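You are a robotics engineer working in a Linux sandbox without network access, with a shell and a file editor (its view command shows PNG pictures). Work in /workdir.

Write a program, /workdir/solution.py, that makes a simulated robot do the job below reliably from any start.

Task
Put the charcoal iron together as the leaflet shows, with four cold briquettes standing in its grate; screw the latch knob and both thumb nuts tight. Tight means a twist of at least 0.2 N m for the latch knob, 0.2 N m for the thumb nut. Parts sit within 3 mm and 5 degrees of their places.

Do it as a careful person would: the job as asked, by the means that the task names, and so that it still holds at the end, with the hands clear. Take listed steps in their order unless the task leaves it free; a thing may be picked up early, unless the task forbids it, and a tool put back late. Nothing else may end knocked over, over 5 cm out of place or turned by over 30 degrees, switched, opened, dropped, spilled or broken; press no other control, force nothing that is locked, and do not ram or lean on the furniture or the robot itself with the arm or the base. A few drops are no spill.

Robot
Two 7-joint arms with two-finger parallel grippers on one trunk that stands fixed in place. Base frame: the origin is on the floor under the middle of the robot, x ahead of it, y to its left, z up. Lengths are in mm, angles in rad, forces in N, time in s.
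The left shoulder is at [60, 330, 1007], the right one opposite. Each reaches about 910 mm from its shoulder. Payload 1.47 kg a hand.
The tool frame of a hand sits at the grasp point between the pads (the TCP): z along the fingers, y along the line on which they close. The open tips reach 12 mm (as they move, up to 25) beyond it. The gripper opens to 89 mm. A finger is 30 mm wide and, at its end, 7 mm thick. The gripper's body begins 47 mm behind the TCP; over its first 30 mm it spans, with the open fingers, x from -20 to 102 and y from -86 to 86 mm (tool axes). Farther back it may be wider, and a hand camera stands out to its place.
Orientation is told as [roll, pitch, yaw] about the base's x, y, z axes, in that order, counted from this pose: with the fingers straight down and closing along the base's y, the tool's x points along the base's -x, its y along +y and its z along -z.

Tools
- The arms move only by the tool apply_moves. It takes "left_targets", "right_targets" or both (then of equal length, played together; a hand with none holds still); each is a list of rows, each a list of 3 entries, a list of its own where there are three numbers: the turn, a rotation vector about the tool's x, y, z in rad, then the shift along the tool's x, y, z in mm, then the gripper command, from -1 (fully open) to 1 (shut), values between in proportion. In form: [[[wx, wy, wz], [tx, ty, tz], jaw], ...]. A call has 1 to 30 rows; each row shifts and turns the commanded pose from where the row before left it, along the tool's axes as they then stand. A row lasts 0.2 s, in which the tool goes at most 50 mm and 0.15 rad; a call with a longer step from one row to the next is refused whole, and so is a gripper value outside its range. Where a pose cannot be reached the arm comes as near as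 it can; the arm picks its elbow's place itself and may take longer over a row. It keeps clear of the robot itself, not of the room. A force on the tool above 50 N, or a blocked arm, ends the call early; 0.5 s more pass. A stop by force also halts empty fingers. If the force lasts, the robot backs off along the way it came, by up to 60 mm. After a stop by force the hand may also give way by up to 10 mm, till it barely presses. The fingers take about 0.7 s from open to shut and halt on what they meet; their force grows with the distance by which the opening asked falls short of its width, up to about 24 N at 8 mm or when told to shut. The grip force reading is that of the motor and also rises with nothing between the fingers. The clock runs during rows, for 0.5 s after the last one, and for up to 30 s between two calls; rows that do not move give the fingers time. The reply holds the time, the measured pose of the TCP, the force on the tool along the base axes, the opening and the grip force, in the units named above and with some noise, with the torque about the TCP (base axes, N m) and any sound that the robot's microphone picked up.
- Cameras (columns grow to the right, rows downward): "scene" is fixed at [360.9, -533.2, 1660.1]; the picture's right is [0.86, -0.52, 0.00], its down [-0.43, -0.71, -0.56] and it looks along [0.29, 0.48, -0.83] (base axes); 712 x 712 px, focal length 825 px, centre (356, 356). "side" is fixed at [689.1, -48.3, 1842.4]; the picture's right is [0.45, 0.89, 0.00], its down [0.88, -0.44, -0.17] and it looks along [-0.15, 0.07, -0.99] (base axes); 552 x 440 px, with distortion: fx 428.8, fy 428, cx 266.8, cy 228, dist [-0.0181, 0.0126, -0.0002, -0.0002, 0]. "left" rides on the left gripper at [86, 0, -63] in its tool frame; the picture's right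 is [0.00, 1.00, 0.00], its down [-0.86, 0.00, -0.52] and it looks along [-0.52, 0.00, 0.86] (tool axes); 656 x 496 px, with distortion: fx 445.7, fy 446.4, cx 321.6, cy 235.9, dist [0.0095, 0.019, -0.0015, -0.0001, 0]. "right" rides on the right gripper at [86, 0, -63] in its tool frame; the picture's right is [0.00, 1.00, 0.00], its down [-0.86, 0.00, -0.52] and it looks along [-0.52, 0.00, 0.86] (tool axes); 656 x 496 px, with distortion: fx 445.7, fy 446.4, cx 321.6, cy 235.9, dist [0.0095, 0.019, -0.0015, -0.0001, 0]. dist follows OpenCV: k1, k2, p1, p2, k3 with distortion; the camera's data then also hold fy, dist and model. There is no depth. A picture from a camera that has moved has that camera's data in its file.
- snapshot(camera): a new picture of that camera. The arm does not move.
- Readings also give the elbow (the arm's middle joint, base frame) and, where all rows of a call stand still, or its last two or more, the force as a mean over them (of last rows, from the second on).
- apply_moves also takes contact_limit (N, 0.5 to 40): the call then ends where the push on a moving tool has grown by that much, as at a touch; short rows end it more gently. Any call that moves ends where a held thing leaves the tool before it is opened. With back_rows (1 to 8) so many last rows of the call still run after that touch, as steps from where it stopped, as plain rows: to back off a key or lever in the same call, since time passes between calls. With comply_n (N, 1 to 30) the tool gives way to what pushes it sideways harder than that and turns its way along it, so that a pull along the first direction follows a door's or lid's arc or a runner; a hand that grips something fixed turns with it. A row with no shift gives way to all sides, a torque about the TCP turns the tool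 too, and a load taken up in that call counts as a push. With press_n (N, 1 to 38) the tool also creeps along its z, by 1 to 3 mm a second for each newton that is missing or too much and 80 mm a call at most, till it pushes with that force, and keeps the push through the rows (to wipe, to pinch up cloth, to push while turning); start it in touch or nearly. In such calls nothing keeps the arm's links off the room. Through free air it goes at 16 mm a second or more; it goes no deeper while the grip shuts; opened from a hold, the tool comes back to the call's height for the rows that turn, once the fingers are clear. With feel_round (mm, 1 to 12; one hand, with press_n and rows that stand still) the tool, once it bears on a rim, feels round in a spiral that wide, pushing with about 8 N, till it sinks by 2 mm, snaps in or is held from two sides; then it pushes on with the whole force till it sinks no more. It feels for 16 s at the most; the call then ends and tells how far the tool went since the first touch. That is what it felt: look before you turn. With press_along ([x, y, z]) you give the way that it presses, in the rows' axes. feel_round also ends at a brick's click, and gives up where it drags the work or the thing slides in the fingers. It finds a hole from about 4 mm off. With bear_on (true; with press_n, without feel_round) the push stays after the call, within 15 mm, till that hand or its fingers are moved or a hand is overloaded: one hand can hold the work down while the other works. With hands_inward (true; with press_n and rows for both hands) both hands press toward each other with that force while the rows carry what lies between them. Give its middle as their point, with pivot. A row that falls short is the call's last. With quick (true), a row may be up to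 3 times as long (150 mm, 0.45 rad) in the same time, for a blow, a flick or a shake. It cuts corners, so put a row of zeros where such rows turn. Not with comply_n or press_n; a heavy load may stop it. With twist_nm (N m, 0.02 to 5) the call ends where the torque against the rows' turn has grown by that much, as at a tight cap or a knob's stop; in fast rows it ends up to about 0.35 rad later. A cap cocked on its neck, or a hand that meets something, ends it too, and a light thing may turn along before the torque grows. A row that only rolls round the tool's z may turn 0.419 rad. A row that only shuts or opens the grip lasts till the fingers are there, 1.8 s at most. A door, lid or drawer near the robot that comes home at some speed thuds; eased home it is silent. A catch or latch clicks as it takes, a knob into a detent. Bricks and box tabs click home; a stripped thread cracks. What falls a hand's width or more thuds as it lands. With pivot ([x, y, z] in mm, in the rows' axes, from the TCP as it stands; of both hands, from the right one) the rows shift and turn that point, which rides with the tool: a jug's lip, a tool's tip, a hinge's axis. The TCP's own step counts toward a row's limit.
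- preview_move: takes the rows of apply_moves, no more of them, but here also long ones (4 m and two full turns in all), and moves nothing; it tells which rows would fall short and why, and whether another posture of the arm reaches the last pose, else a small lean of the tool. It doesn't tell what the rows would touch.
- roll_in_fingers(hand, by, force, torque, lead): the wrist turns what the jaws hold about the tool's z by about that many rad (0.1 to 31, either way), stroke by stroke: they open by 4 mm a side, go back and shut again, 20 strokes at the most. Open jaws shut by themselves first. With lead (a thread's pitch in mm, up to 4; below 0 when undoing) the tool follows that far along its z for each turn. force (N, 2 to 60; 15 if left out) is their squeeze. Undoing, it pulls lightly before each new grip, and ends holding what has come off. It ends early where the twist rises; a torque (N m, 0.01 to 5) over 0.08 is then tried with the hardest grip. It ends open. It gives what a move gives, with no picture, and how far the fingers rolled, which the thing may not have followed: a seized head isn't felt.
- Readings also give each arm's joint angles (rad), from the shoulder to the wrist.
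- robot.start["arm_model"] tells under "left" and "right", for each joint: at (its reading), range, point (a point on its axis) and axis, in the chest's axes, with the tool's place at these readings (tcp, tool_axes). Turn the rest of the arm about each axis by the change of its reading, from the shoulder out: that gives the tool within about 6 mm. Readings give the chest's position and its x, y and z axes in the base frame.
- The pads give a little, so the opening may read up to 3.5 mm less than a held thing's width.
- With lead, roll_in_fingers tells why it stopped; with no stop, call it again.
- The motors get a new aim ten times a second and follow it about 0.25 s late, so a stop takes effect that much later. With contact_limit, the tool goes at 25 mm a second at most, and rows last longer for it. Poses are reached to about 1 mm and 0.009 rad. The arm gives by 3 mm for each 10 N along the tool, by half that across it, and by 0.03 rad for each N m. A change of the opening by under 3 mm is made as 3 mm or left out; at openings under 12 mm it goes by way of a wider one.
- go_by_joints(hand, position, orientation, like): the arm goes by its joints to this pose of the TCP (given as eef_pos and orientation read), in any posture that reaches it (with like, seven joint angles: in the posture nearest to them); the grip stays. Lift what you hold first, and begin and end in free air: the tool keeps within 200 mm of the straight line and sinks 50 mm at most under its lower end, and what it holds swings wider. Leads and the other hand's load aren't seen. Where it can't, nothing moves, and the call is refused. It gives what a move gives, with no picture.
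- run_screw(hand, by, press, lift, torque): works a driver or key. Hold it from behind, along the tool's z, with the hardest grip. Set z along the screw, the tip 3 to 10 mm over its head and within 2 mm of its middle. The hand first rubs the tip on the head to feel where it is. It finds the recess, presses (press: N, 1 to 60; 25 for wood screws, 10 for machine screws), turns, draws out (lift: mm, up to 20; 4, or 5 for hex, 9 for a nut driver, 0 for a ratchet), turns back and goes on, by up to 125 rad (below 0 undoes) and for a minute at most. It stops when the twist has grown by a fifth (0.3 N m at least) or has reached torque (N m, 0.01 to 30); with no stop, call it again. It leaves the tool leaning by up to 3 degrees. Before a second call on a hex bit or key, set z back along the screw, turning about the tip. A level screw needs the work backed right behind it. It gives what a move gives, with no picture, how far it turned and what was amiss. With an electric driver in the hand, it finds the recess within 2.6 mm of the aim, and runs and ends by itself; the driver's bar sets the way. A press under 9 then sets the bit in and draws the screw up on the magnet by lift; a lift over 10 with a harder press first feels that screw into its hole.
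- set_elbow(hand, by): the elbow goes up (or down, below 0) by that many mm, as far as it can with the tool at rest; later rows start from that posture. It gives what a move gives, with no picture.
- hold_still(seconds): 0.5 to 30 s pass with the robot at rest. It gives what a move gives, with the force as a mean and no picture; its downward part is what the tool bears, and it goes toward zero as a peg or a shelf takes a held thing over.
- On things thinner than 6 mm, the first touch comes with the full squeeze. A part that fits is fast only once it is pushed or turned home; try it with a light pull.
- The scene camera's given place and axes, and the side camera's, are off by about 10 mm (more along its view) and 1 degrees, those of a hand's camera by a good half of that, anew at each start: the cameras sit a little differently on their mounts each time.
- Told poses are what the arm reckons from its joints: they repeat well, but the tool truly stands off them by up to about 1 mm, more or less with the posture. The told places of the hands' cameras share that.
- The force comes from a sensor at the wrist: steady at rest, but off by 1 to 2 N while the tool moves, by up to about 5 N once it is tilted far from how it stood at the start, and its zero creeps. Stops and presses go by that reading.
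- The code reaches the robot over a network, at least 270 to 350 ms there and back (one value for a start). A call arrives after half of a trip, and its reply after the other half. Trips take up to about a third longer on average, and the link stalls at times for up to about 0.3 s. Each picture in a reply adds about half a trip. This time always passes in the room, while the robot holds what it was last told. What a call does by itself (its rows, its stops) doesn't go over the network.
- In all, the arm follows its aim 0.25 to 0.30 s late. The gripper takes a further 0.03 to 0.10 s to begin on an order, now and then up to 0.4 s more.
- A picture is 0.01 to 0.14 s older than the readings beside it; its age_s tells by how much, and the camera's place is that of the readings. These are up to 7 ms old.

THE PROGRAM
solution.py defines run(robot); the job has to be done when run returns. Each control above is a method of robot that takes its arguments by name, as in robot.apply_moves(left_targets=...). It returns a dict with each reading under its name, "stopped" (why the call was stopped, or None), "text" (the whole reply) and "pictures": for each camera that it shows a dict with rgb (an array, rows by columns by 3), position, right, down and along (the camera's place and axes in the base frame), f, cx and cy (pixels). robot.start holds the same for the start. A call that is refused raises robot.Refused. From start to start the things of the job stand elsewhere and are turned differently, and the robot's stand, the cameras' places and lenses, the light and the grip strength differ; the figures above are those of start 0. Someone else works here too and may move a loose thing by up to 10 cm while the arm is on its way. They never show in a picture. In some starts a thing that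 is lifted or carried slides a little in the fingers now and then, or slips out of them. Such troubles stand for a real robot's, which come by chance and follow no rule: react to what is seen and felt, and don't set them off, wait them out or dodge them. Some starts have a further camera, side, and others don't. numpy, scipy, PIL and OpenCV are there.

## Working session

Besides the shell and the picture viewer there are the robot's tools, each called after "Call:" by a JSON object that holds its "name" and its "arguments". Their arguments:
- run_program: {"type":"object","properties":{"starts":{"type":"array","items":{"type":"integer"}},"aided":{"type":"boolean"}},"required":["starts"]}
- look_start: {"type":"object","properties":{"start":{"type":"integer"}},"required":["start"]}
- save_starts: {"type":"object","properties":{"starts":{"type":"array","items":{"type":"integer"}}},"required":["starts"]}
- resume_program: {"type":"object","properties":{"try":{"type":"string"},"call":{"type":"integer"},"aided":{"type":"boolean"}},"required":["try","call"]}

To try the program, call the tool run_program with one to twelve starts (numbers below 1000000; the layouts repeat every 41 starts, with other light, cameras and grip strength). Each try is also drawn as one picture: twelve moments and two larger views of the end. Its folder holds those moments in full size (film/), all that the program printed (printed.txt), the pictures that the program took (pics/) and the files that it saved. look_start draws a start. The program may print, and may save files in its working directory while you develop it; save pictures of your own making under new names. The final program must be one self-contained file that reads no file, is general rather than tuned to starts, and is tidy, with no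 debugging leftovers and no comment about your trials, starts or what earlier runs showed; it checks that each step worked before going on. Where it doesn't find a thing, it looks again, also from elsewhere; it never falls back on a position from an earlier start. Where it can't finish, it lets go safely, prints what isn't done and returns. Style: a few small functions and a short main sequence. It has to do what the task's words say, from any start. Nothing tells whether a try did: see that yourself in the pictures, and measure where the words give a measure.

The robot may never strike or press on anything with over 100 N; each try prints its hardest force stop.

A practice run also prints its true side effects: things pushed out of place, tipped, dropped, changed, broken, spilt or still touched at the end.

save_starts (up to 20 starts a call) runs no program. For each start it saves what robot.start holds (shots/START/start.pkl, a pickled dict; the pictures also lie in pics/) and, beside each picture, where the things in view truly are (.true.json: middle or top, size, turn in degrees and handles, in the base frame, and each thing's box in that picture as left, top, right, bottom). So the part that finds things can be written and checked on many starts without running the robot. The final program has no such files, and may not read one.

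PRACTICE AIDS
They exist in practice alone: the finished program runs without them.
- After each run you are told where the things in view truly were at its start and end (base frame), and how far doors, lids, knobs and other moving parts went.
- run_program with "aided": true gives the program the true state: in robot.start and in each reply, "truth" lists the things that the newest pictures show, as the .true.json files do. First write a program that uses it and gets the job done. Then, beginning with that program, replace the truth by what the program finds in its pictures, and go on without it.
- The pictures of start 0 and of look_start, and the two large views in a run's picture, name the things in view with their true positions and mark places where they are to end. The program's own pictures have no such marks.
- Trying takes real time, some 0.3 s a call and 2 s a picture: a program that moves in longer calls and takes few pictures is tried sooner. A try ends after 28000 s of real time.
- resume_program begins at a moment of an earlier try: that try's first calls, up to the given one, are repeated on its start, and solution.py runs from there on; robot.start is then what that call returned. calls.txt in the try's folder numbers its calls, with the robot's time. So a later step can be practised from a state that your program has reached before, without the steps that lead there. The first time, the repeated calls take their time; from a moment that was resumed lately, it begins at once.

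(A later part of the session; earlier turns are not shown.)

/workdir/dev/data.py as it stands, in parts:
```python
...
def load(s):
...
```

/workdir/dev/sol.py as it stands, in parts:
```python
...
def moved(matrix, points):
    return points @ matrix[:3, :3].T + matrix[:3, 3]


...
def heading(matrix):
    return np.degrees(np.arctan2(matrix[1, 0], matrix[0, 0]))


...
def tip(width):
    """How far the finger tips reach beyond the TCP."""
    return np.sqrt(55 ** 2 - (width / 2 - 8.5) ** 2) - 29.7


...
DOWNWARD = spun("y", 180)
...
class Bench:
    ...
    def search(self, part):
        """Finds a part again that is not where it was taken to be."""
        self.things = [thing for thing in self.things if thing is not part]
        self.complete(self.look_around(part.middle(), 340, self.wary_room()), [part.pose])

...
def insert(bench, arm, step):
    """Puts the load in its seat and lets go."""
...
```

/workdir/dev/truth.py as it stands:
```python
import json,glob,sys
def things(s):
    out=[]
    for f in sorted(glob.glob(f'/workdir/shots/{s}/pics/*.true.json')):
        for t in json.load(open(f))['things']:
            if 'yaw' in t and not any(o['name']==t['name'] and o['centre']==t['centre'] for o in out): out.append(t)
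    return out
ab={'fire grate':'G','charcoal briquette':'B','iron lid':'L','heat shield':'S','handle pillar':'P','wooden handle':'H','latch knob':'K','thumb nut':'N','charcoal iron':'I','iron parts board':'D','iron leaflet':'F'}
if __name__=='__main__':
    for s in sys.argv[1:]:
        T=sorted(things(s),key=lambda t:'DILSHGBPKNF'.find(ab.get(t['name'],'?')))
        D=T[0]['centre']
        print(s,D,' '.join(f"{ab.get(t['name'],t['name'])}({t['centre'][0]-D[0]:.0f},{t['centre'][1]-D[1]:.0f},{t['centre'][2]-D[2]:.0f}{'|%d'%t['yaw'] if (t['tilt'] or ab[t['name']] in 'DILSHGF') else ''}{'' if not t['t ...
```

```bash
cd /workdir; cat > solution.py <<'E'
import numpy as np
def run(robot):
    r=robot.start;h='left'
    def show(n,r):
        t=robot.snapshot(camera='scene')['truth'];t=t if isinstance(t,list) else t['things']
        print(n,r['time'],r[h+'_eef_pos'],r[h+'_orientation'][2],'w',r[h+'_width'],r[h+'_gripper_force'],'T',r[h+'_torque'][2],'q7',r[h+'_joint angles'][6],r.get('stopped'),[x['yaw'] for x in t if x['name']=='thumb nut' and x['centre'][2]>900])
    def txt(r): print('   |',' / '.join(l for l in r['text'].split('\n') if not any(l.startswith(k) for k in('left_','right_','chest','time'))))
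    Z=[0,0,0]
    def steps(n,a=0.0314):
        T=[]
        for k in range(n):
            r=robot.apply_moves(left_targets=[[[0,0,a],Z,1]]);T.append(r[h+'_torque'][2])
        print(' '.join(f'{t:.2f}'.replace('0.','.') for t in T));return r
    r=robot.apply_moves(left_targets=[[[0,0,-0.4],Z,0.14]]*11+[[Z,Z,0.14]]*2+[[Z,Z,1]]);show('back',r)
    r=steps(36);show('steps',r)
    r=robot.apply_moves(left_targets=[[Z,Z,0.14]]+[[[0,0,-0.283],Z,0.14]]*4+[[Z,Z,0.14]]*2+[[Z,Z,1]]);show('back',r)
    r=robot.apply_moves(left_targets=[[[0,0,0.14],Z,1]]*10);show('stroke',r)
    r=robot.apply_moves(left_targets=[[Z,Z,0.14]]+[[[0,0,-0.35],Z,0.14]]*4+[[Z,Z,0.14]]*2+[[Z,Z,1]]);show('back',r)
    r=robot.apply_moves(left_targets=[[[0,0,0.035],Z,1]]*30,twist_nm=0.3);show('slow',r);txt(r)
    r=robot.roll_in_fingers(hand=h,by=1,force=60,torque=0.3,lead=0.1);show('roll',r);txt(r)
    r=robot.roll_in_fingers(hand=h,by=1,force=60,torque=0.5,lead=0.1);show('roll',r);txt(r)
    r=robot.roll_in_fingers(hand=h,by=1,force=15,torque=0.22,lead=0.1);show('roll',r);txt(r)
    r=robot.apply_moves(left_targets=[[Z,[0,0,-12],0.1]]*5);show('up',r)
E
```

```text
(no output)
```

Call:
{"name": "resume_program", "arguments": {"try": "021_start4", "call": 612, "aided": true}}

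```text
start 4: the program ran to its end; ended at 1488 s after 55 calls; force stops 0; side effects: none; picture: runs/023_start4/film.png
truly, at the start (base frame, mm): fire grate middle [539.0, 432.0, 775.0], turned -167.0 degrees; charcoal briquette middle [688.0, 471.0, 772.0], turned 39.0 degrees; charcoal briquette middle [622.0, 265.0, 772.0], turned 147.0 degrees; charcoal briquette middle [428.0, 65.0, 760.0], turned -3.0 degrees; charcoal briquette middle [718.0, 387.0, 772.0], turned 72.0 degrees; iron lid middle [535.0, -245.0, 801.0], turned -90.0 degrees; heat shield middle [655.0, -240.0, 762.0], turned -90.0 degrees; handle pillar middle [413.0, 199.0, 750.0], turned -100.0 degrees; handle pillar middle [518.0, 302.0, 774.0], turned -40.0 degrees; wooden handle middle [730.0, -240.0, 763.0], turned -90.0 degrees; latch knob middle [460.0, 166.0, 766.0], turned 95.0 degrees; thumb nut middle [780.0, 41.0, 750.0], turned -103.0 degrees; thumb nut middle [711.0, -107.0, 759.0], turned -8.0 degrees; iron parts board middle [610.0, 50.0, 752.0], turned -90.0 degrees; charcoal iron middle [615.0, 52.0, 794.0], turned -90.0 degrees
truly, at the end (base frame, mm): iron lid middle [614.0, 51.0, 871.0], turned -90.0 degrees; heat shield middle [615.0, 81.0, 839.0], turned 90.0 degrees; handle pillar middle [614.0, 16.0, 863.0], turned -135.0 degrees; handle pillar middle [615.0, 146.0, 863.0], turned -177.0 degrees; wooden handle middle [615.0, 82.0, 897.0], turned 90.0 degrees; latch knob middle [614.0, -38.0, 843.0], turned -157.0 degrees; thumb nut middle [781.0, 41.0, 750.0], turned -103.0 degrees; thumb nut middle [615.0, 146.0, 915.0], turned 13.0 degrees; charcoal iron middle [615.0, 52.0, 794.0], turned -90.0 degrees; iron parts board middle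 [610.0, 50.0, 752.0], turned -90.0 degrees; iron leaflet middle [941.0, 51.0, 873.0], turned -82.0 degrees
back 1390.0 [615.4, 147.5, 938.0] -2.791 w 28.1 19.7 T 0.03 q7 1.333 None [16.0]
.16 .14 .15 .14 .11 .11 .07 .02 .02 .10 .20 .26 .27 .23 .21 .21 .14 .10 .16 .15 .13 .10 .09 .07 .03 .01 .05 .14 .22 .17 .24 .22 .19 .19 .19 .16
steps 1432.9 [615.2, 147.3, 938.8] 2.367 w 28.1 19.4 T 0.16 q7 0.209 None [14.0]
back 1436.6 [615.4, 147.0, 938.6] -2.785 w 27.6 20.1 T 0.07 q7 1.339 None [14.0]
stroke 1440.1 [615.1, 147.5, 938.6] 2.096 w 27.1 20.3 T 0.04 q7 -0.059 None [14.0]
back 1443.8 [615.2, 146.9, 938.4] -2.787 w 27.6 20.2 T 0.06 q7 1.337 None [14.0]
slow 1453.3 [615.1, 147.3, 938.2] 2.448 w 27.6 20.4 T 0.21 q7 0.293 None [13.0]
   | left joints allow a turn about the tool's z of: [3.316, -2.793]
roll 1461.0 [615.3, 146.9, 938.3] 1.438 w 42.1 0.0 T 0.02 q7 -0.84 None [13.0]
   | fingers rolled: 0.995 / strokes: 1
roll 1469.2 [615.2, 147.0, 938.5] 0.439 w 41.6 0.1 T 0.0 q7 -1.96 None [13.0]
   | fingers rolled: 0.995 / strokes: 1
roll 1484.9 [614.4, 146.3, 938.6] 0.508 w 41.6 0.0 T 0.02 q7 -1.927 None [13.0]
   | fingers rolled: 0.995 / strokes: 2
up 1487.4 [614.3, 145.8, 999.2] 0.508 w 41.6 0.2 T 0.02 q7 -1.967 None [13.0]
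```

```bash
cd /workdir; cat > solution.py <<'E'
import numpy as np
def run(robot):
    r=robot.start;h='left'
    def yaw():
        t=robot.snapshot(camera='left')['truth'];t=t if isinstance(t,list) else t['things']
        return [x['yaw'] for x in t if x['name']=='thumb nut' and x['centre'][2]>900]
    def show(n,r): print(n,r[h+'_orientation'][2],'w',r[h+'_width'],'T',r[h+'_torque'][2],'q7',r[h+'_joint angles'][6],r.get('stopped'),yaw())
    Z=[0,0,0]
    def steps(n,a=0.0314):
        T=[]
        for k in range(n):
            r=robot.apply_moves(left_targets=[[[0,0,a],Z,1]]);T.append(f"{r[h+'_torque'][2]:.2f}".replace('0.','.')+(f'[{yaw()[0]:.0f}]' if k%2 else ''))
        print(' '.join(T));return r
    def back(a):
        return robot.apply_moves(left_targets=[[Z,Z,0.14]]+[[[0,0,-a/12],Z,0.14]]*12+[[Z,Z,0.14]]*2+[[Z,Z,1]])
    show('back',back(4.4))
    for tw in (0.2,0.24,0.28):
        r=robot.apply_moves(left_targets=[[[0,0,0.05],Z,1]]*24,twist_nm=tw);show(f'tw{tw}',r)
        show('back',back((-2.79-r[h+'_orientation'][2])%(2*np.pi)))
    r=robot.apply_moves(left_targets=[[[0,0,0.41],Z,1]]*6);show('fast',r);show('back',back(2.46))
    r=robot.apply_moves(left_targets=[[[0,0,0.41],Z,1]]*6);show('fast',r)
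    r=steps(30,-0.0314);show('undo',r)
    r=robot.apply_moves(left_targets=[[[0,0,-0.1],Z,1]]*6);show('undo',r)
    r=steps(60);show('redo',r)
    robot.apply_moves(left_targets=[[Z,Z,0.1]]*2)
    r=robot.apply_moves(left_targets=[[Z,[0,0,-12],0.1]]*5)
E
```

```text
(no output)
```

Call:
{"name": "resume_program", "arguments": {"try": "021_start4", "call": 612, "aided": true}}

```text
start 4: the program ran to its end; ended at 1568 s after 161 calls; force stops 0; side effects: none; picture: runs/024_start4/film.png
truly, at the start (base frame, mm): fire grate middle [539.0, 432.0, 775.0], turned -167.0 degrees; charcoal briquette middle [688.0, 471.0, 772.0], turned 39.0 degrees; charcoal briquette middle [622.0, 265.0, 772.0], turned 147.0 degrees; charcoal briquette middle [428.0, 65.0, 760.0], turned -3.0 degrees; charcoal briquette middle [718.0, 387.0, 772.0], turned 72.0 degrees; iron lid middle [535.0, -245.0, 801.0], turned -90.0 degrees; heat shield middle [655.0, -240.0, 762.0], turned -90.0 degrees; handle pillar middle [413.0, 199.0, 750.0], turned -100.0 degrees; handle pillar middle [518.0, 302.0, 774.0], turned -40.0 degrees; wooden handle middle [730.0, -240.0, 763.0], turned -90.0 degrees; latch knob middle [460.0, 166.0, 766.0], turned 95.0 degrees; thumb nut middle [780.0, 41.0, 750.0], turned -103.0 degrees; thumb nut middle [711.0, -107.0, 759.0], turned -8.0 degrees; iron parts board middle [610.0, 50.0, 752.0], turned -90.0 degrees; charcoal iron middle [615.0, 52.0, 794.0], turned -90.0 degrees
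truly, at the end (base frame, mm): iron lid middle [614.0, 51.0, 871.0], turned -90.0 degrees; heat shield middle [615.0, 81.0, 839.0], turned 90.0 degrees; handle pillar middle [615.0, 16.0, 863.0], turned -135.0 degrees; handle pillar middle [615.0, 146.0, 863.0], turned -177.0 degrees; wooden handle middle [615.0, 82.0, 897.0], turned 90.0 degrees; latch knob middle [615.0, -38.0, 843.0], turned -157.0 degrees; thumb nut middle [781.0, 41.0, 750.0], turned -103.0 degrees; thumb nut middle [615.0, 147.0, 915.0], turned 16.0 degrees; charcoal iron middle [615.0, 52.0, 794.0], turned -90.0 degrees; iron parts board middle [610.0, 50.0, 752.0], turned -90.0 degrees; iron leaflet middle [941.0, 51.0, 873.0], turned -82.0 degrees
back -2.793 w 28.1 T 0.07 q7 1.33 None [16.0]
tw0.2 3.112 w 27.1 T 0.02 q7 0.953 stopped in row 10 (left hand): the torque grew by the amount asked; the commanded pose is now the measured one [16.0]
back -2.787 w 28.1 T 0.03 q7 1.335 None [16.0]
tw0.24 3.113 w 27.1 T -0.01 q7 0.953 stopped in row 9 (left hand): the torque grew by the amount asked; the commanded pose is now the measured one [16.0]
back -2.784 w 28.1 T 0.03 q7 1.335 None [16.0]
tw0.28 2.304 w 28.1 T 0.13 q7 0.145 None [15.0]
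back -2.792 w 28.1 T 0.04 q7 1.328 None [15.0]
fast 1.033 w 27.1 T 0.05 q7 -1.122 None [14.0]
back -2.787 w 27.6 T 0.06 q7 1.333 None [14.0]
fast 1.033 w 27.1 T 0.14 q7 -1.122 None [14.0]
-.21 -.22[15] -.17 -.19[18] -.15 -.13[22] -.10 -.12[26] -.07 -.09[29] -.07 -.06[33] -.05 -.04[37] -.05 -.03[40] -.01 -.02[44] .00 .00[48] -.01 .01[51] .00 -.02[55] .00 .00[59] .00 -.01[62] .01 .00[66]
undo 1.976 w 27.1 T 0.0 q7 -0.18 None [66.0]
undo 2.575 w 27.1 T 0.02 q7 0.415 None [100.0]
.04 .03[97] .04 .05[93] .05 .04[90] .04 .04[86] .03 .04[83] .04 .05[79] .03 .03[76] .04 .02[73] .03 .04[69] .04 .03[65] .03 .04[62] .05 .05[58] .04 .05[55] .04 .05[51] .05 .05[48] .06 .05[44] .08 .08[41] .09 .10[37] .09 .11[34] .12 .11[30] .12 .14[27] .16 .17[24] .19 .19[21] .20 .25[18] .25 .27[17] .24 .21[16] .21 .21[16] .18 .15[16] .14 .14[16] .11 .10[16]
redo 0.691 w 27.6 T 0.1 q7 -1.464 None [16.0]
```

```bash
cd /workdir; cat > solution.py <<'E'
import numpy as np
def run(robot):
    r=robot.start;h='left'
    def yaw():
        t=robot.snapshot(camera='left')['truth'];t=t if isinstance(t,list) else t['things']
        return [x['yaw'] for x in t if x['name']=='thumb nut' and x['centre'][2]>900]
    def show(n,r): print(n,r[h+'_eef_pos'],r[h+'_orientation'][2],'w',r[h+'_width'],'T',r[h+'_torque'][2],r[h+'_ft_force'],(r.get('stopped') or '')[:17],yaw())
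    Z=[0,0,0]
    def steps(n,a=0.0314):
        T=[]
        for k in range(n):
            r=robot.apply_moves(left_targets=[[[0,0,a],Z,1]]);T.append(f"{r[h+'_torque'][2]:.2f}".replace('0.','.')+(f'[{yaw()[0]:.0f}]' if k%6==5 else ''))
        print(' '.join(T));return r
    def back(a,dz=0):
        return robot.apply_moves(left_targets=[[Z,Z,0.14]]+[[[0,0,-a/12],[0,0,dz/12],0.14]]*12+[[Z,Z,0.14]]*2+[[Z,Z,1]])
    back(4.4)
    for k in range(4):
        r=robot.apply_moves(left_targets=[[[0,0,0.07],Z,1]]*30);show('stroke',r);back(2.1)
    show('deep',back(0,5))
    show('steps',steps(24));back(24*.0314)
    for k in range(2):
        r=robot.apply_moves(left_targets=[[[0,0,0.07],Z,1]]*30);show('stroke',r);back(2.1)
    for k in range(2):
        r=robot.apply_moves(left_targets=[[[0,0,0.02],Z,1]]*30);show('slow',r);back(.6)
    for k in range(2):
        r=robot.apply_moves(left_targets=[[[0,0,0.44],Z,1]]*5,quick=True);show('quick',r);back(2.2)
    robot.apply_moves(left_targets=[[Z,Z,0.1]]*2)
    r=robot.apply_moves(left_targets=[[Z,[0,0,-12],0.1]]*5)
E
```

```text
(no output)
```

Call:
{"name": "resume_program", "arguments": {"try": "021_start4", "call": 612, "aided": true}}

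```text
start 4: the program ran to its end; ended at 1549 s after 65 calls; force stops 0; side effects: none; picture: runs/025_start4/film.png
truly, at the start (base frame, mm): fire grate middle [539.0, 432.0, 775.0], turned -167.0 degrees; charcoal briquette middle [688.0, 471.0, 772.0], turned 39.0 degrees; charcoal briquette middle [622.0, 265.0, 772.0], turned 147.0 degrees; charcoal briquette middle [428.0, 65.0, 760.0], turned -3.0 degrees; charcoal briquette middle [718.0, 387.0, 772.0], turned 72.0 degrees; iron lid middle [535.0, -245.0, 801.0], turned -90.0 degrees; heat shield middle [655.0, -240.0, 762.0], turned -90.0 degrees; handle pillar middle [413.0, 199.0, 750.0], turned -100.0 degrees; handle pillar middle [518.0, 302.0, 774.0], turned -40.0 degrees; wooden handle middle [730.0, -240.0, 763.0], turned -90.0 degrees; latch knob middle [460.0, 166.0, 766.0], turned 95.0 degrees; thumb nut middle [780.0, 41.0, 750.0], turned -103.0 degrees; thumb nut middle [711.0, -107.0, 759.0], turned -8.0 degrees; iron parts board middle [610.0, 50.0, 752.0], turned -90.0 degrees; charcoal iron middle [615.0, 52.0, 794.0], turned -90.0 degrees
truly, at the end (base frame, mm): iron lid middle [614.0, 51.0, 871.0], turned -90.0 degrees; heat shield middle [615.0, 81.0, 839.0], turned 90.0 degrees; handle pillar middle [614.0, 16.0, 863.0], turned -135.0 degrees; wooden handle middle [615.0, 81.0, 897.0], turned 90.0 degrees; latch knob middle [614.0, -38.0, 843.0], turned -157.0 degrees; thumb nut middle [781.0, 41.0, 750.0], turned -103.0 degrees; thumb nut middle [615.0, 146.0, 915.0], turned 10.0 degrees; charcoal iron middle [615.0, 52.0, 794.0], turned -90.0 degrees; iron parts board middle [610.0, 50.0, 752.0], turned -90.0 degrees; iron leaflet middle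 [941.0, 51.0, 873.0], turned -82.0 degrees
stroke [615.0, 146.8, 938.1] 1.4 w 28.1 T 0.22 [-0.8, 0.4, 1.4]  [15.0]
stroke [615.1, 147.2, 938.1] 1.4 w 27.6 T 0.23 [-0.7, 0.3, 0.8]  [15.0]
stroke [615.2, 146.8, 938.0] 1.4 w 27.6 T 0.17 [-1.0, 0.9, 1.1]  [14.0]
stroke [615.3, 147.0, 937.9] 1.401 w 27.6 T 0.2 [-0.1, 0.0, 1.1]  [14.0]
deep [614.9, 147.3, 934.2] -2.784 w 27.6 T 0.03 [-0.8, 1.0, 1.1]  [14.0]
.15 .18 .17 .16 .13 .11[13] .10 .10 .07 .03 .13 .20[13] .23 .22 .25 .22 .19 .20[13] .18 .18 .17 .14 .10 .12[12]
steps [615.5, 147.5, 933.3] 2.744 w 27.6 T 0.12 [-0.6, -0.2, 1.3]  [12.0]
stroke [615.4, 146.9, 934.4] 1.401 w 27.6 T 0.14 [-0.3, 0.4, 3.2]  [12.0]
stroke [615.3, 146.6, 933.2] 1.402 w 27.6 T 0.22 [-1.0, 0.6, 1.1]  [11.0]
slow [615.2, 147.3, 933.2] 2.903 w 27.6 T 0.18 [1.7, 1.4, 1.2]  [11.0]
slow [615.2, 147.3, 933.2] 2.897 w 27.6 T 0.15 [-0.7, -0.2, 1.2]  [11.0]
quick [615.2, 146.6, 933.5] 1.293 w 28.1 T 0.15 [2.9, 1.0, 1.0]  [10.0]
quick [615.2, 146.5, 933.3] 1.292 w 28.1 T 0.13 [2.1, -0.4, 0.9]  [10.0]
```

```bash
cd /workdir
python3 - <<'E'
import pickle,numpy as np,glob,sys
sys.path.insert(0,'dev')
from sol import *
np.set_printoptions(precision=1,suppress=True,linewidth=200)
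for f in sorted(glob.glob('runs/02[01]_start*/views.pkl')):
    d=pickle.load(open(f,'rb'));out=[]
    for v in d['views']:
        if v['load'] and v['load'][0]=='lid':
            g=v['load'][1];t=[x for x in v['truth'] if x['name']=='iron lid']
            out.append(f"n{v['n']} yaw{heading(g@DOWNWARD):.0f} tilt{np.degrees(np.arcsin(g[2,0])):.0f} p{moved(g,np.array([0,0,tip(24)]))} true tilt {t[0]['tilt'] if t else None}")
    print(f.split('/')[1],' ; '.join(out[:3]))
E
```

```text
020_start0 n335 yaw45 tilt-0 p[-30.5   0.    6.5] true tilt 0 ; n340 yaw45 tilt0 p[-31.1  -0.    7.1] true tilt 0
020_start13 n280 yaw-60 tilt-0 p[-30.5  -0.    6.5] true tilt 0 ; n285 yaw-60 tilt1 p[-30.3   0.7   6.6] true tilt 2
020_start5 n246 yaw30 tilt-0 p[-30.5   0.    6.5] true tilt 0 ; n251 yaw30 tilt-0 p[-31.1  -0.1   6.4] true tilt 0
020_start7 
021_start1 n312 yaw180 tilt-0 p[-30.5   0.    6.5] true tilt 0 ; n317 yaw180 tilt-0 p[-30.   0.   6.] true tilt 3
021_start21 n283 yaw180 tilt-0 p[-30.5   0.    6.5] true tilt 13 ; n291 yaw180 tilt12 p[-28.6  -0.2   5.9] true tilt 3 ; n297 yaw179 tilt23 p[-27.6  -0.    5.9] true tilt 4
021_start30 n348 yaw-60 tilt-0 p[-30.5  -0.    6.5] true tilt 0 ; n353 yaw-61 tilt0 p[-30.2   0.1   7.4] true tilt 1 ; n427 yaw45 tilt-0 p[-30.5   0.    6.5] true tilt 8
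021_start4 n250 yaw-60 tilt-0 p[-30.5  -0.    6.5] true tilt 0 ; n255 yaw-61 tilt0 p[-30.6   0.2   6.5] true tilt 3
021_start7 n282 yaw-165 tilt-0 p[-30.5  -0.    6.5] true tilt 0 ; n287 yaw-165 tilt0 p[-30.   -0.1   6.6] true tilt 0
021_start9 n247 yaw120 tilt-0 p[-30.5   0.    6.5] true tilt 0 ; n252 yaw120 tilt0 p[-30.6  -0.    7.1] true tilt 0
```

```bash
cd /workdir; cat > dev/qs.py <<'E'
"host / anchor qualities by step"
import re,sys,collections
D=collections.defaultdict(list)
for r in sys.argv[1:]:
    step='-';ctx=[]
    for l in open(f'/workdir/runs/{r}/log.txt'):
        m=re.search(r'==== STEP (\d+) (\w+)',l)
        if m: step=m.group(2);ctx=[]
        m=re.search(r'\]( +)> (\w+)',l)
        if m: ctx=ctx[:len(m.group(1))-1]+[m.group(2)]
        m=re.search(r'\]( +)= refit (\w+) q(\S+) moved \[(.*?)\]',l)
        if m:
            c=(ctx[:len(m.group(1))-1] or ['top'])[-1];mv=[float(x) for x in m.group(4).split()]
            D[step,c,m.group(2)].append((float(m.group(3)),(mv[0]**2+mv[1]**2)**.5))
for k,v in D.items():
    q=sorted(x[0] for x in v);d=sorted(x[1] for x in v)
    print(*k,len(v),'q',*q[:3],'med',q[len(q)//2],' moved med %.1f max %.1f'%(d[len(d)//2],d[-1]))
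E
python3 dev/qs.py 021_start{1,7,9,30,21}
```

```text
- check_iron body 5 q 0.62 0.64 0.68 med 0.68  moved med 0.2 max 0.3
grate pick grate 5 q 0.55 0.56 0.56 med 0.56  moved med 0.2 max 0.6
grate insert body 5 q 0.0 0.0 0.0 med 0.0  moved med 0.0 max 0.0
grate sits body 5 q 0.67 0.68 0.7 med 0.7  moved med 0.2 max 0.3
grate sits grate 5 q 0.54 0.55 0.57 med 0.57  moved med 1.1 max 2.1
briquette pick briquette 27 q 0.01 0.43 0.47 med 0.65  moved med 0.4 max 1.0
briquette check_iron body 2 q 0.66 0.66 med 0.66  moved med 0.5 max 0.5
briquette insert grate 20 q 0.39 0.43 0.44 med 0.53  moved med 0.4 max 0.8
briquette sits body 20 q 0.57 0.6 0.62 med 0.67  moved med 0.2 max 0.4
briquette sits briquette 20 q 0.41 0.48 0.48 med 0.52  moved med 0.6 max 1.0
briquette set_down briquette 6 q 0.68 0.68 0.68 med 0.69  moved med 0.9 max 5.5
lid pick lid 6 q 0.52 0.56 0.58 med 0.59  moved med 0.4 max 0.8
lid insert body 8 q 0.0 0.0 0.0 med 0.0  moved med 0.0 max 0.4
lid sits body 6 q 0.26 0.5 0.57 med 0.59  moved med 1.8 max 2.0
lid sits lid 5 q 0.48 0.53 0.55 med 0.55  moved med 1.4 max 2.5
knob pick knob 4 q 0.64 0.64 0.75 med 0.75  moved med 3.8 max 4.0
knob insert lid 4 q 0.43 0.5 0.52 med 0.52  moved med 0.8 max 1.0
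knob sits lid 8 q 0.47 0.5 0.52 med 0.55  moved med 1.0 max 1.3
knob sits knob 16 q 0.54 0.56 0.57 med 0.66  moved med 0.7 max 1.3
knob screw knob 4 q 0.55 0.61 0.61 med 0.61  moved med 1.0 max 1.1
shield pick shield 4 q 0.74 0.74 0.77 med 0.77  moved med 0.5 max 0.9
shield insert lid 4 q 0.41 0.49 0.57 med 0.57  moved med 0.4 max 0.7
shield sits lid 4 q 0.53 0.54 0.57 med 0.57  moved med 1.1 max 1.3
shield sits shield 4 q 0.66 0.67 0.67 med 0.67  moved med 0.8 max 1.6
pillar pick pillar 8 q 0.52 0.57 0.64 med 0.68  moved med 0.5 max 1.2
pillar insert lid 8 q 0.42 0.52 0.53 med 0.59  moved med 0.5 max 1.3
pillar sits lid 8 q 0.5 0.53 0.55 med 0.6  moved med 0.9 max 1.7
pillar sits pillar 8 q 0.38 0.43 0.44 med 0.44  moved med 0.8 max 1.6
handle pick handle 4 q 0.83 0.85 0.86 med 0.86  moved med 0.3 max 0.4
handle insert lid 4 q 0.54 0.61 0.64 med 0.64  moved med 0.7 max 1.2
handle sits lid 4 q 0.56 0.57 0.61 med 0.61  moved med 1.4 max 1.5
handle sits handle 4 q 0.73 0.74 0.75 med 0.75  moved med 0.7 max 0.7
nut pick nut 8 q 0.51 0.56 0.64 med 0.67  moved med 0.7 max 1.0
nut insert lid 8 q 0.44 0.44 0.47 med 0.56  moved med 0.9 max 1.3
nut sits lid 16 q 0.49 0.51 0.52 med 0.56  moved med 1.0 max 1.8
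nut sits nut 32 q 0.31 0.39 0.45 med 0.6  moved med 0.5 max 1.5
nut screw nut 8 q 0.58 0.63 0.64 med 0.69  moved med 0.8 max 1.3
lid check_iron body 3 q 0.29 0.45 0.59 med 0.45  moved med 1.2 max 3.5
```

```bash
cd /workdir; for r in 021_start{1,7,9,30,4} 020_start{0,5,13}; do echo $r; grep -A12 "> pick knob" runs/$r/log.txt | grep "pick knob\|refit knob\|check_load slid" | cut -c1-170; done; python3 dev/truth.py 1 7 | grep -i knob
```

```text
021_start1
[330 658s] > pick knob right cost7.6 at[ 620.4 -231.3  765.7] lean90 grasp[-17.4   0.   31.7] tilt-75
[334 667s]  = refit knob q0.64 moved [ 1.2  3.3 -0. ] est[ 621.6 -228.   765.7] lean90.0 err[-0.4 -0.  -0.3] tilt90
[340 680s]  < check_load slid[ 0.9 -0.   1.1  0.   0.5 -0.1] q0.50 est[ 621.4 -228.8  837.1] lean89.6 err[-0.6  0.2  0.1] tilt90
021_start7
[300 568s] > pick knob right cost13.4 at[559.4 -10.5 765.6] lean90 grasp[18.  0. 27.] tilt90
[305 579s]  = refit knob q0.77 moved [ 0.1  3.8 -0. ] est[559.6  -6.7 765.6] lean90.0 err[ 0.6  0.3 -0.4] tilt90
[311 592s]  < check_load slid[ 0.2 -0.1  0.  -0.  -0.3 -0.3] q0.55 est[558.9  -6.4 855.5] lean89.6 err[0.9 0.6 0.5] tilt90
021_start9
[267 544s] > pick knob right cost6.8 at[568.9 -60.6 765.7] lean90 grasp[18.9  0.  35. ] tilt67
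[272 556s]  = refit knob q0.75 moved [-2.5  3.1  0. ] est[566.4 -57.4 765.7] lean90.0 err[-0.6 -0.4 -0.3] tilt90
[278 566s]  < check_load slid[ 0.5  0.1  0.6  0.  -0.4  0.1] q0.72 est[566.3 -57.4 816.2] lean89.7 err[-0.7 -0.4  0.2] tilt90
021_start30
[443 869s] > pick knob right cost10.6 at[420.  -78.6 766.2] lean90 grasp[23.5  0.  37. ] tilt67
[447 876s]  = refit knob q0.64 moved [ 2.8 -2.2 -0. ] est[422.8 -80.8 766.2] lean90.0 err[-0.2  0.2  0.2] tilt90
[453 886s]  < check_load slid[ 0.8  0.2  0.5  0.  -0.2  0.2] q0.59 est[423.  -80.7 816.2] lean89.6 err[-0.   0.3  1.2] tilt90
021_start4
[270 533s] > pick knob left cost6.6 at[459.6 165.8 765. ] lean90 grasp[-15.1   0.   39.1] tilt-30
[276 548s]  = refit knob q0.60 moved [ 3.9  0.9 -0. ] est[463.5 166.7 765. ] lean90.0 err[ 0.5  0.7 -1. ] tilt90
[298 588s] > pick knob left cost7.1 at[463.4 166.4 765. ] lean90 grasp[-16.3   0.   41.3] tilt-30
[305 603s]  = refit knob q0.58 moved [ 0.1  0.1 -0. ] est[463.4 166.5 765. ] lean90.0 err[ 0.4  0.5 -1. ] tilt90
020_start0
[355 601s] > pick knob left cost8.5 at[457.  -53.5 764.8] lean90 grasp[-19.1   0.   29.9] tilt-60
[363 616s]  = refit knob q0.70 moved [ 0.1  3.9 -0. ] est[457.2 -49.5 764.8] lean90.0 err[ 0.2  0.5 -1.2] tilt90
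020_start5
[264 467s] > pick knob right cost12.1 at[377.4 -50.9 754.2] lean90 grasp[25.  0. 27.] tilt90
[268 474s]  = refit knob q0.68 moved [-0.2 -0.1 -0.1] est[377.1 -51.  754.2] lean90.0 err[-0.9 -0.   0.2] tilt90
[274 483s]  < check_load slid[ 0.8  0.   0.6 -0.   0.2 -0. ] q0.66 est[376.8 -51.1 804.1] lean90.1 err[-1.2 -0.1  0.1] tilt90
020_start13
[298 527s] > pick knob left cost5.8 at[635.9  -7.7 765.7] lean90 grasp[-15.1   0.   39.1] tilt-30
[305 543s]  = refit knob q0.56 moved [ 3.  -0.9 -0. ] est[638.9  -8.5 765.7] lean90.0 err[-0.1 -0.5 -0.3] tilt90
[342 607s] > pick knob right cost6.4 at[ 398.9 -260.2  765.5] lean76 grasp[15.6  0.  36. ] tilt60
[347 618s]  = refit knob q0.71 moved [ 0.1 -0.7 -0.3] est[ 398.9 -260.9  765.3] lean76.6 err[-0.1  0.1  0.3] tilt77
[353 627s]  < check_load slid[ 3.9  0.2 -2.   0.  -4.   0.2] q0.71 est[ 400.1 -259.2  813.2] lean72.7 err[ 2.1  0.8 -1.8] tilt77
```

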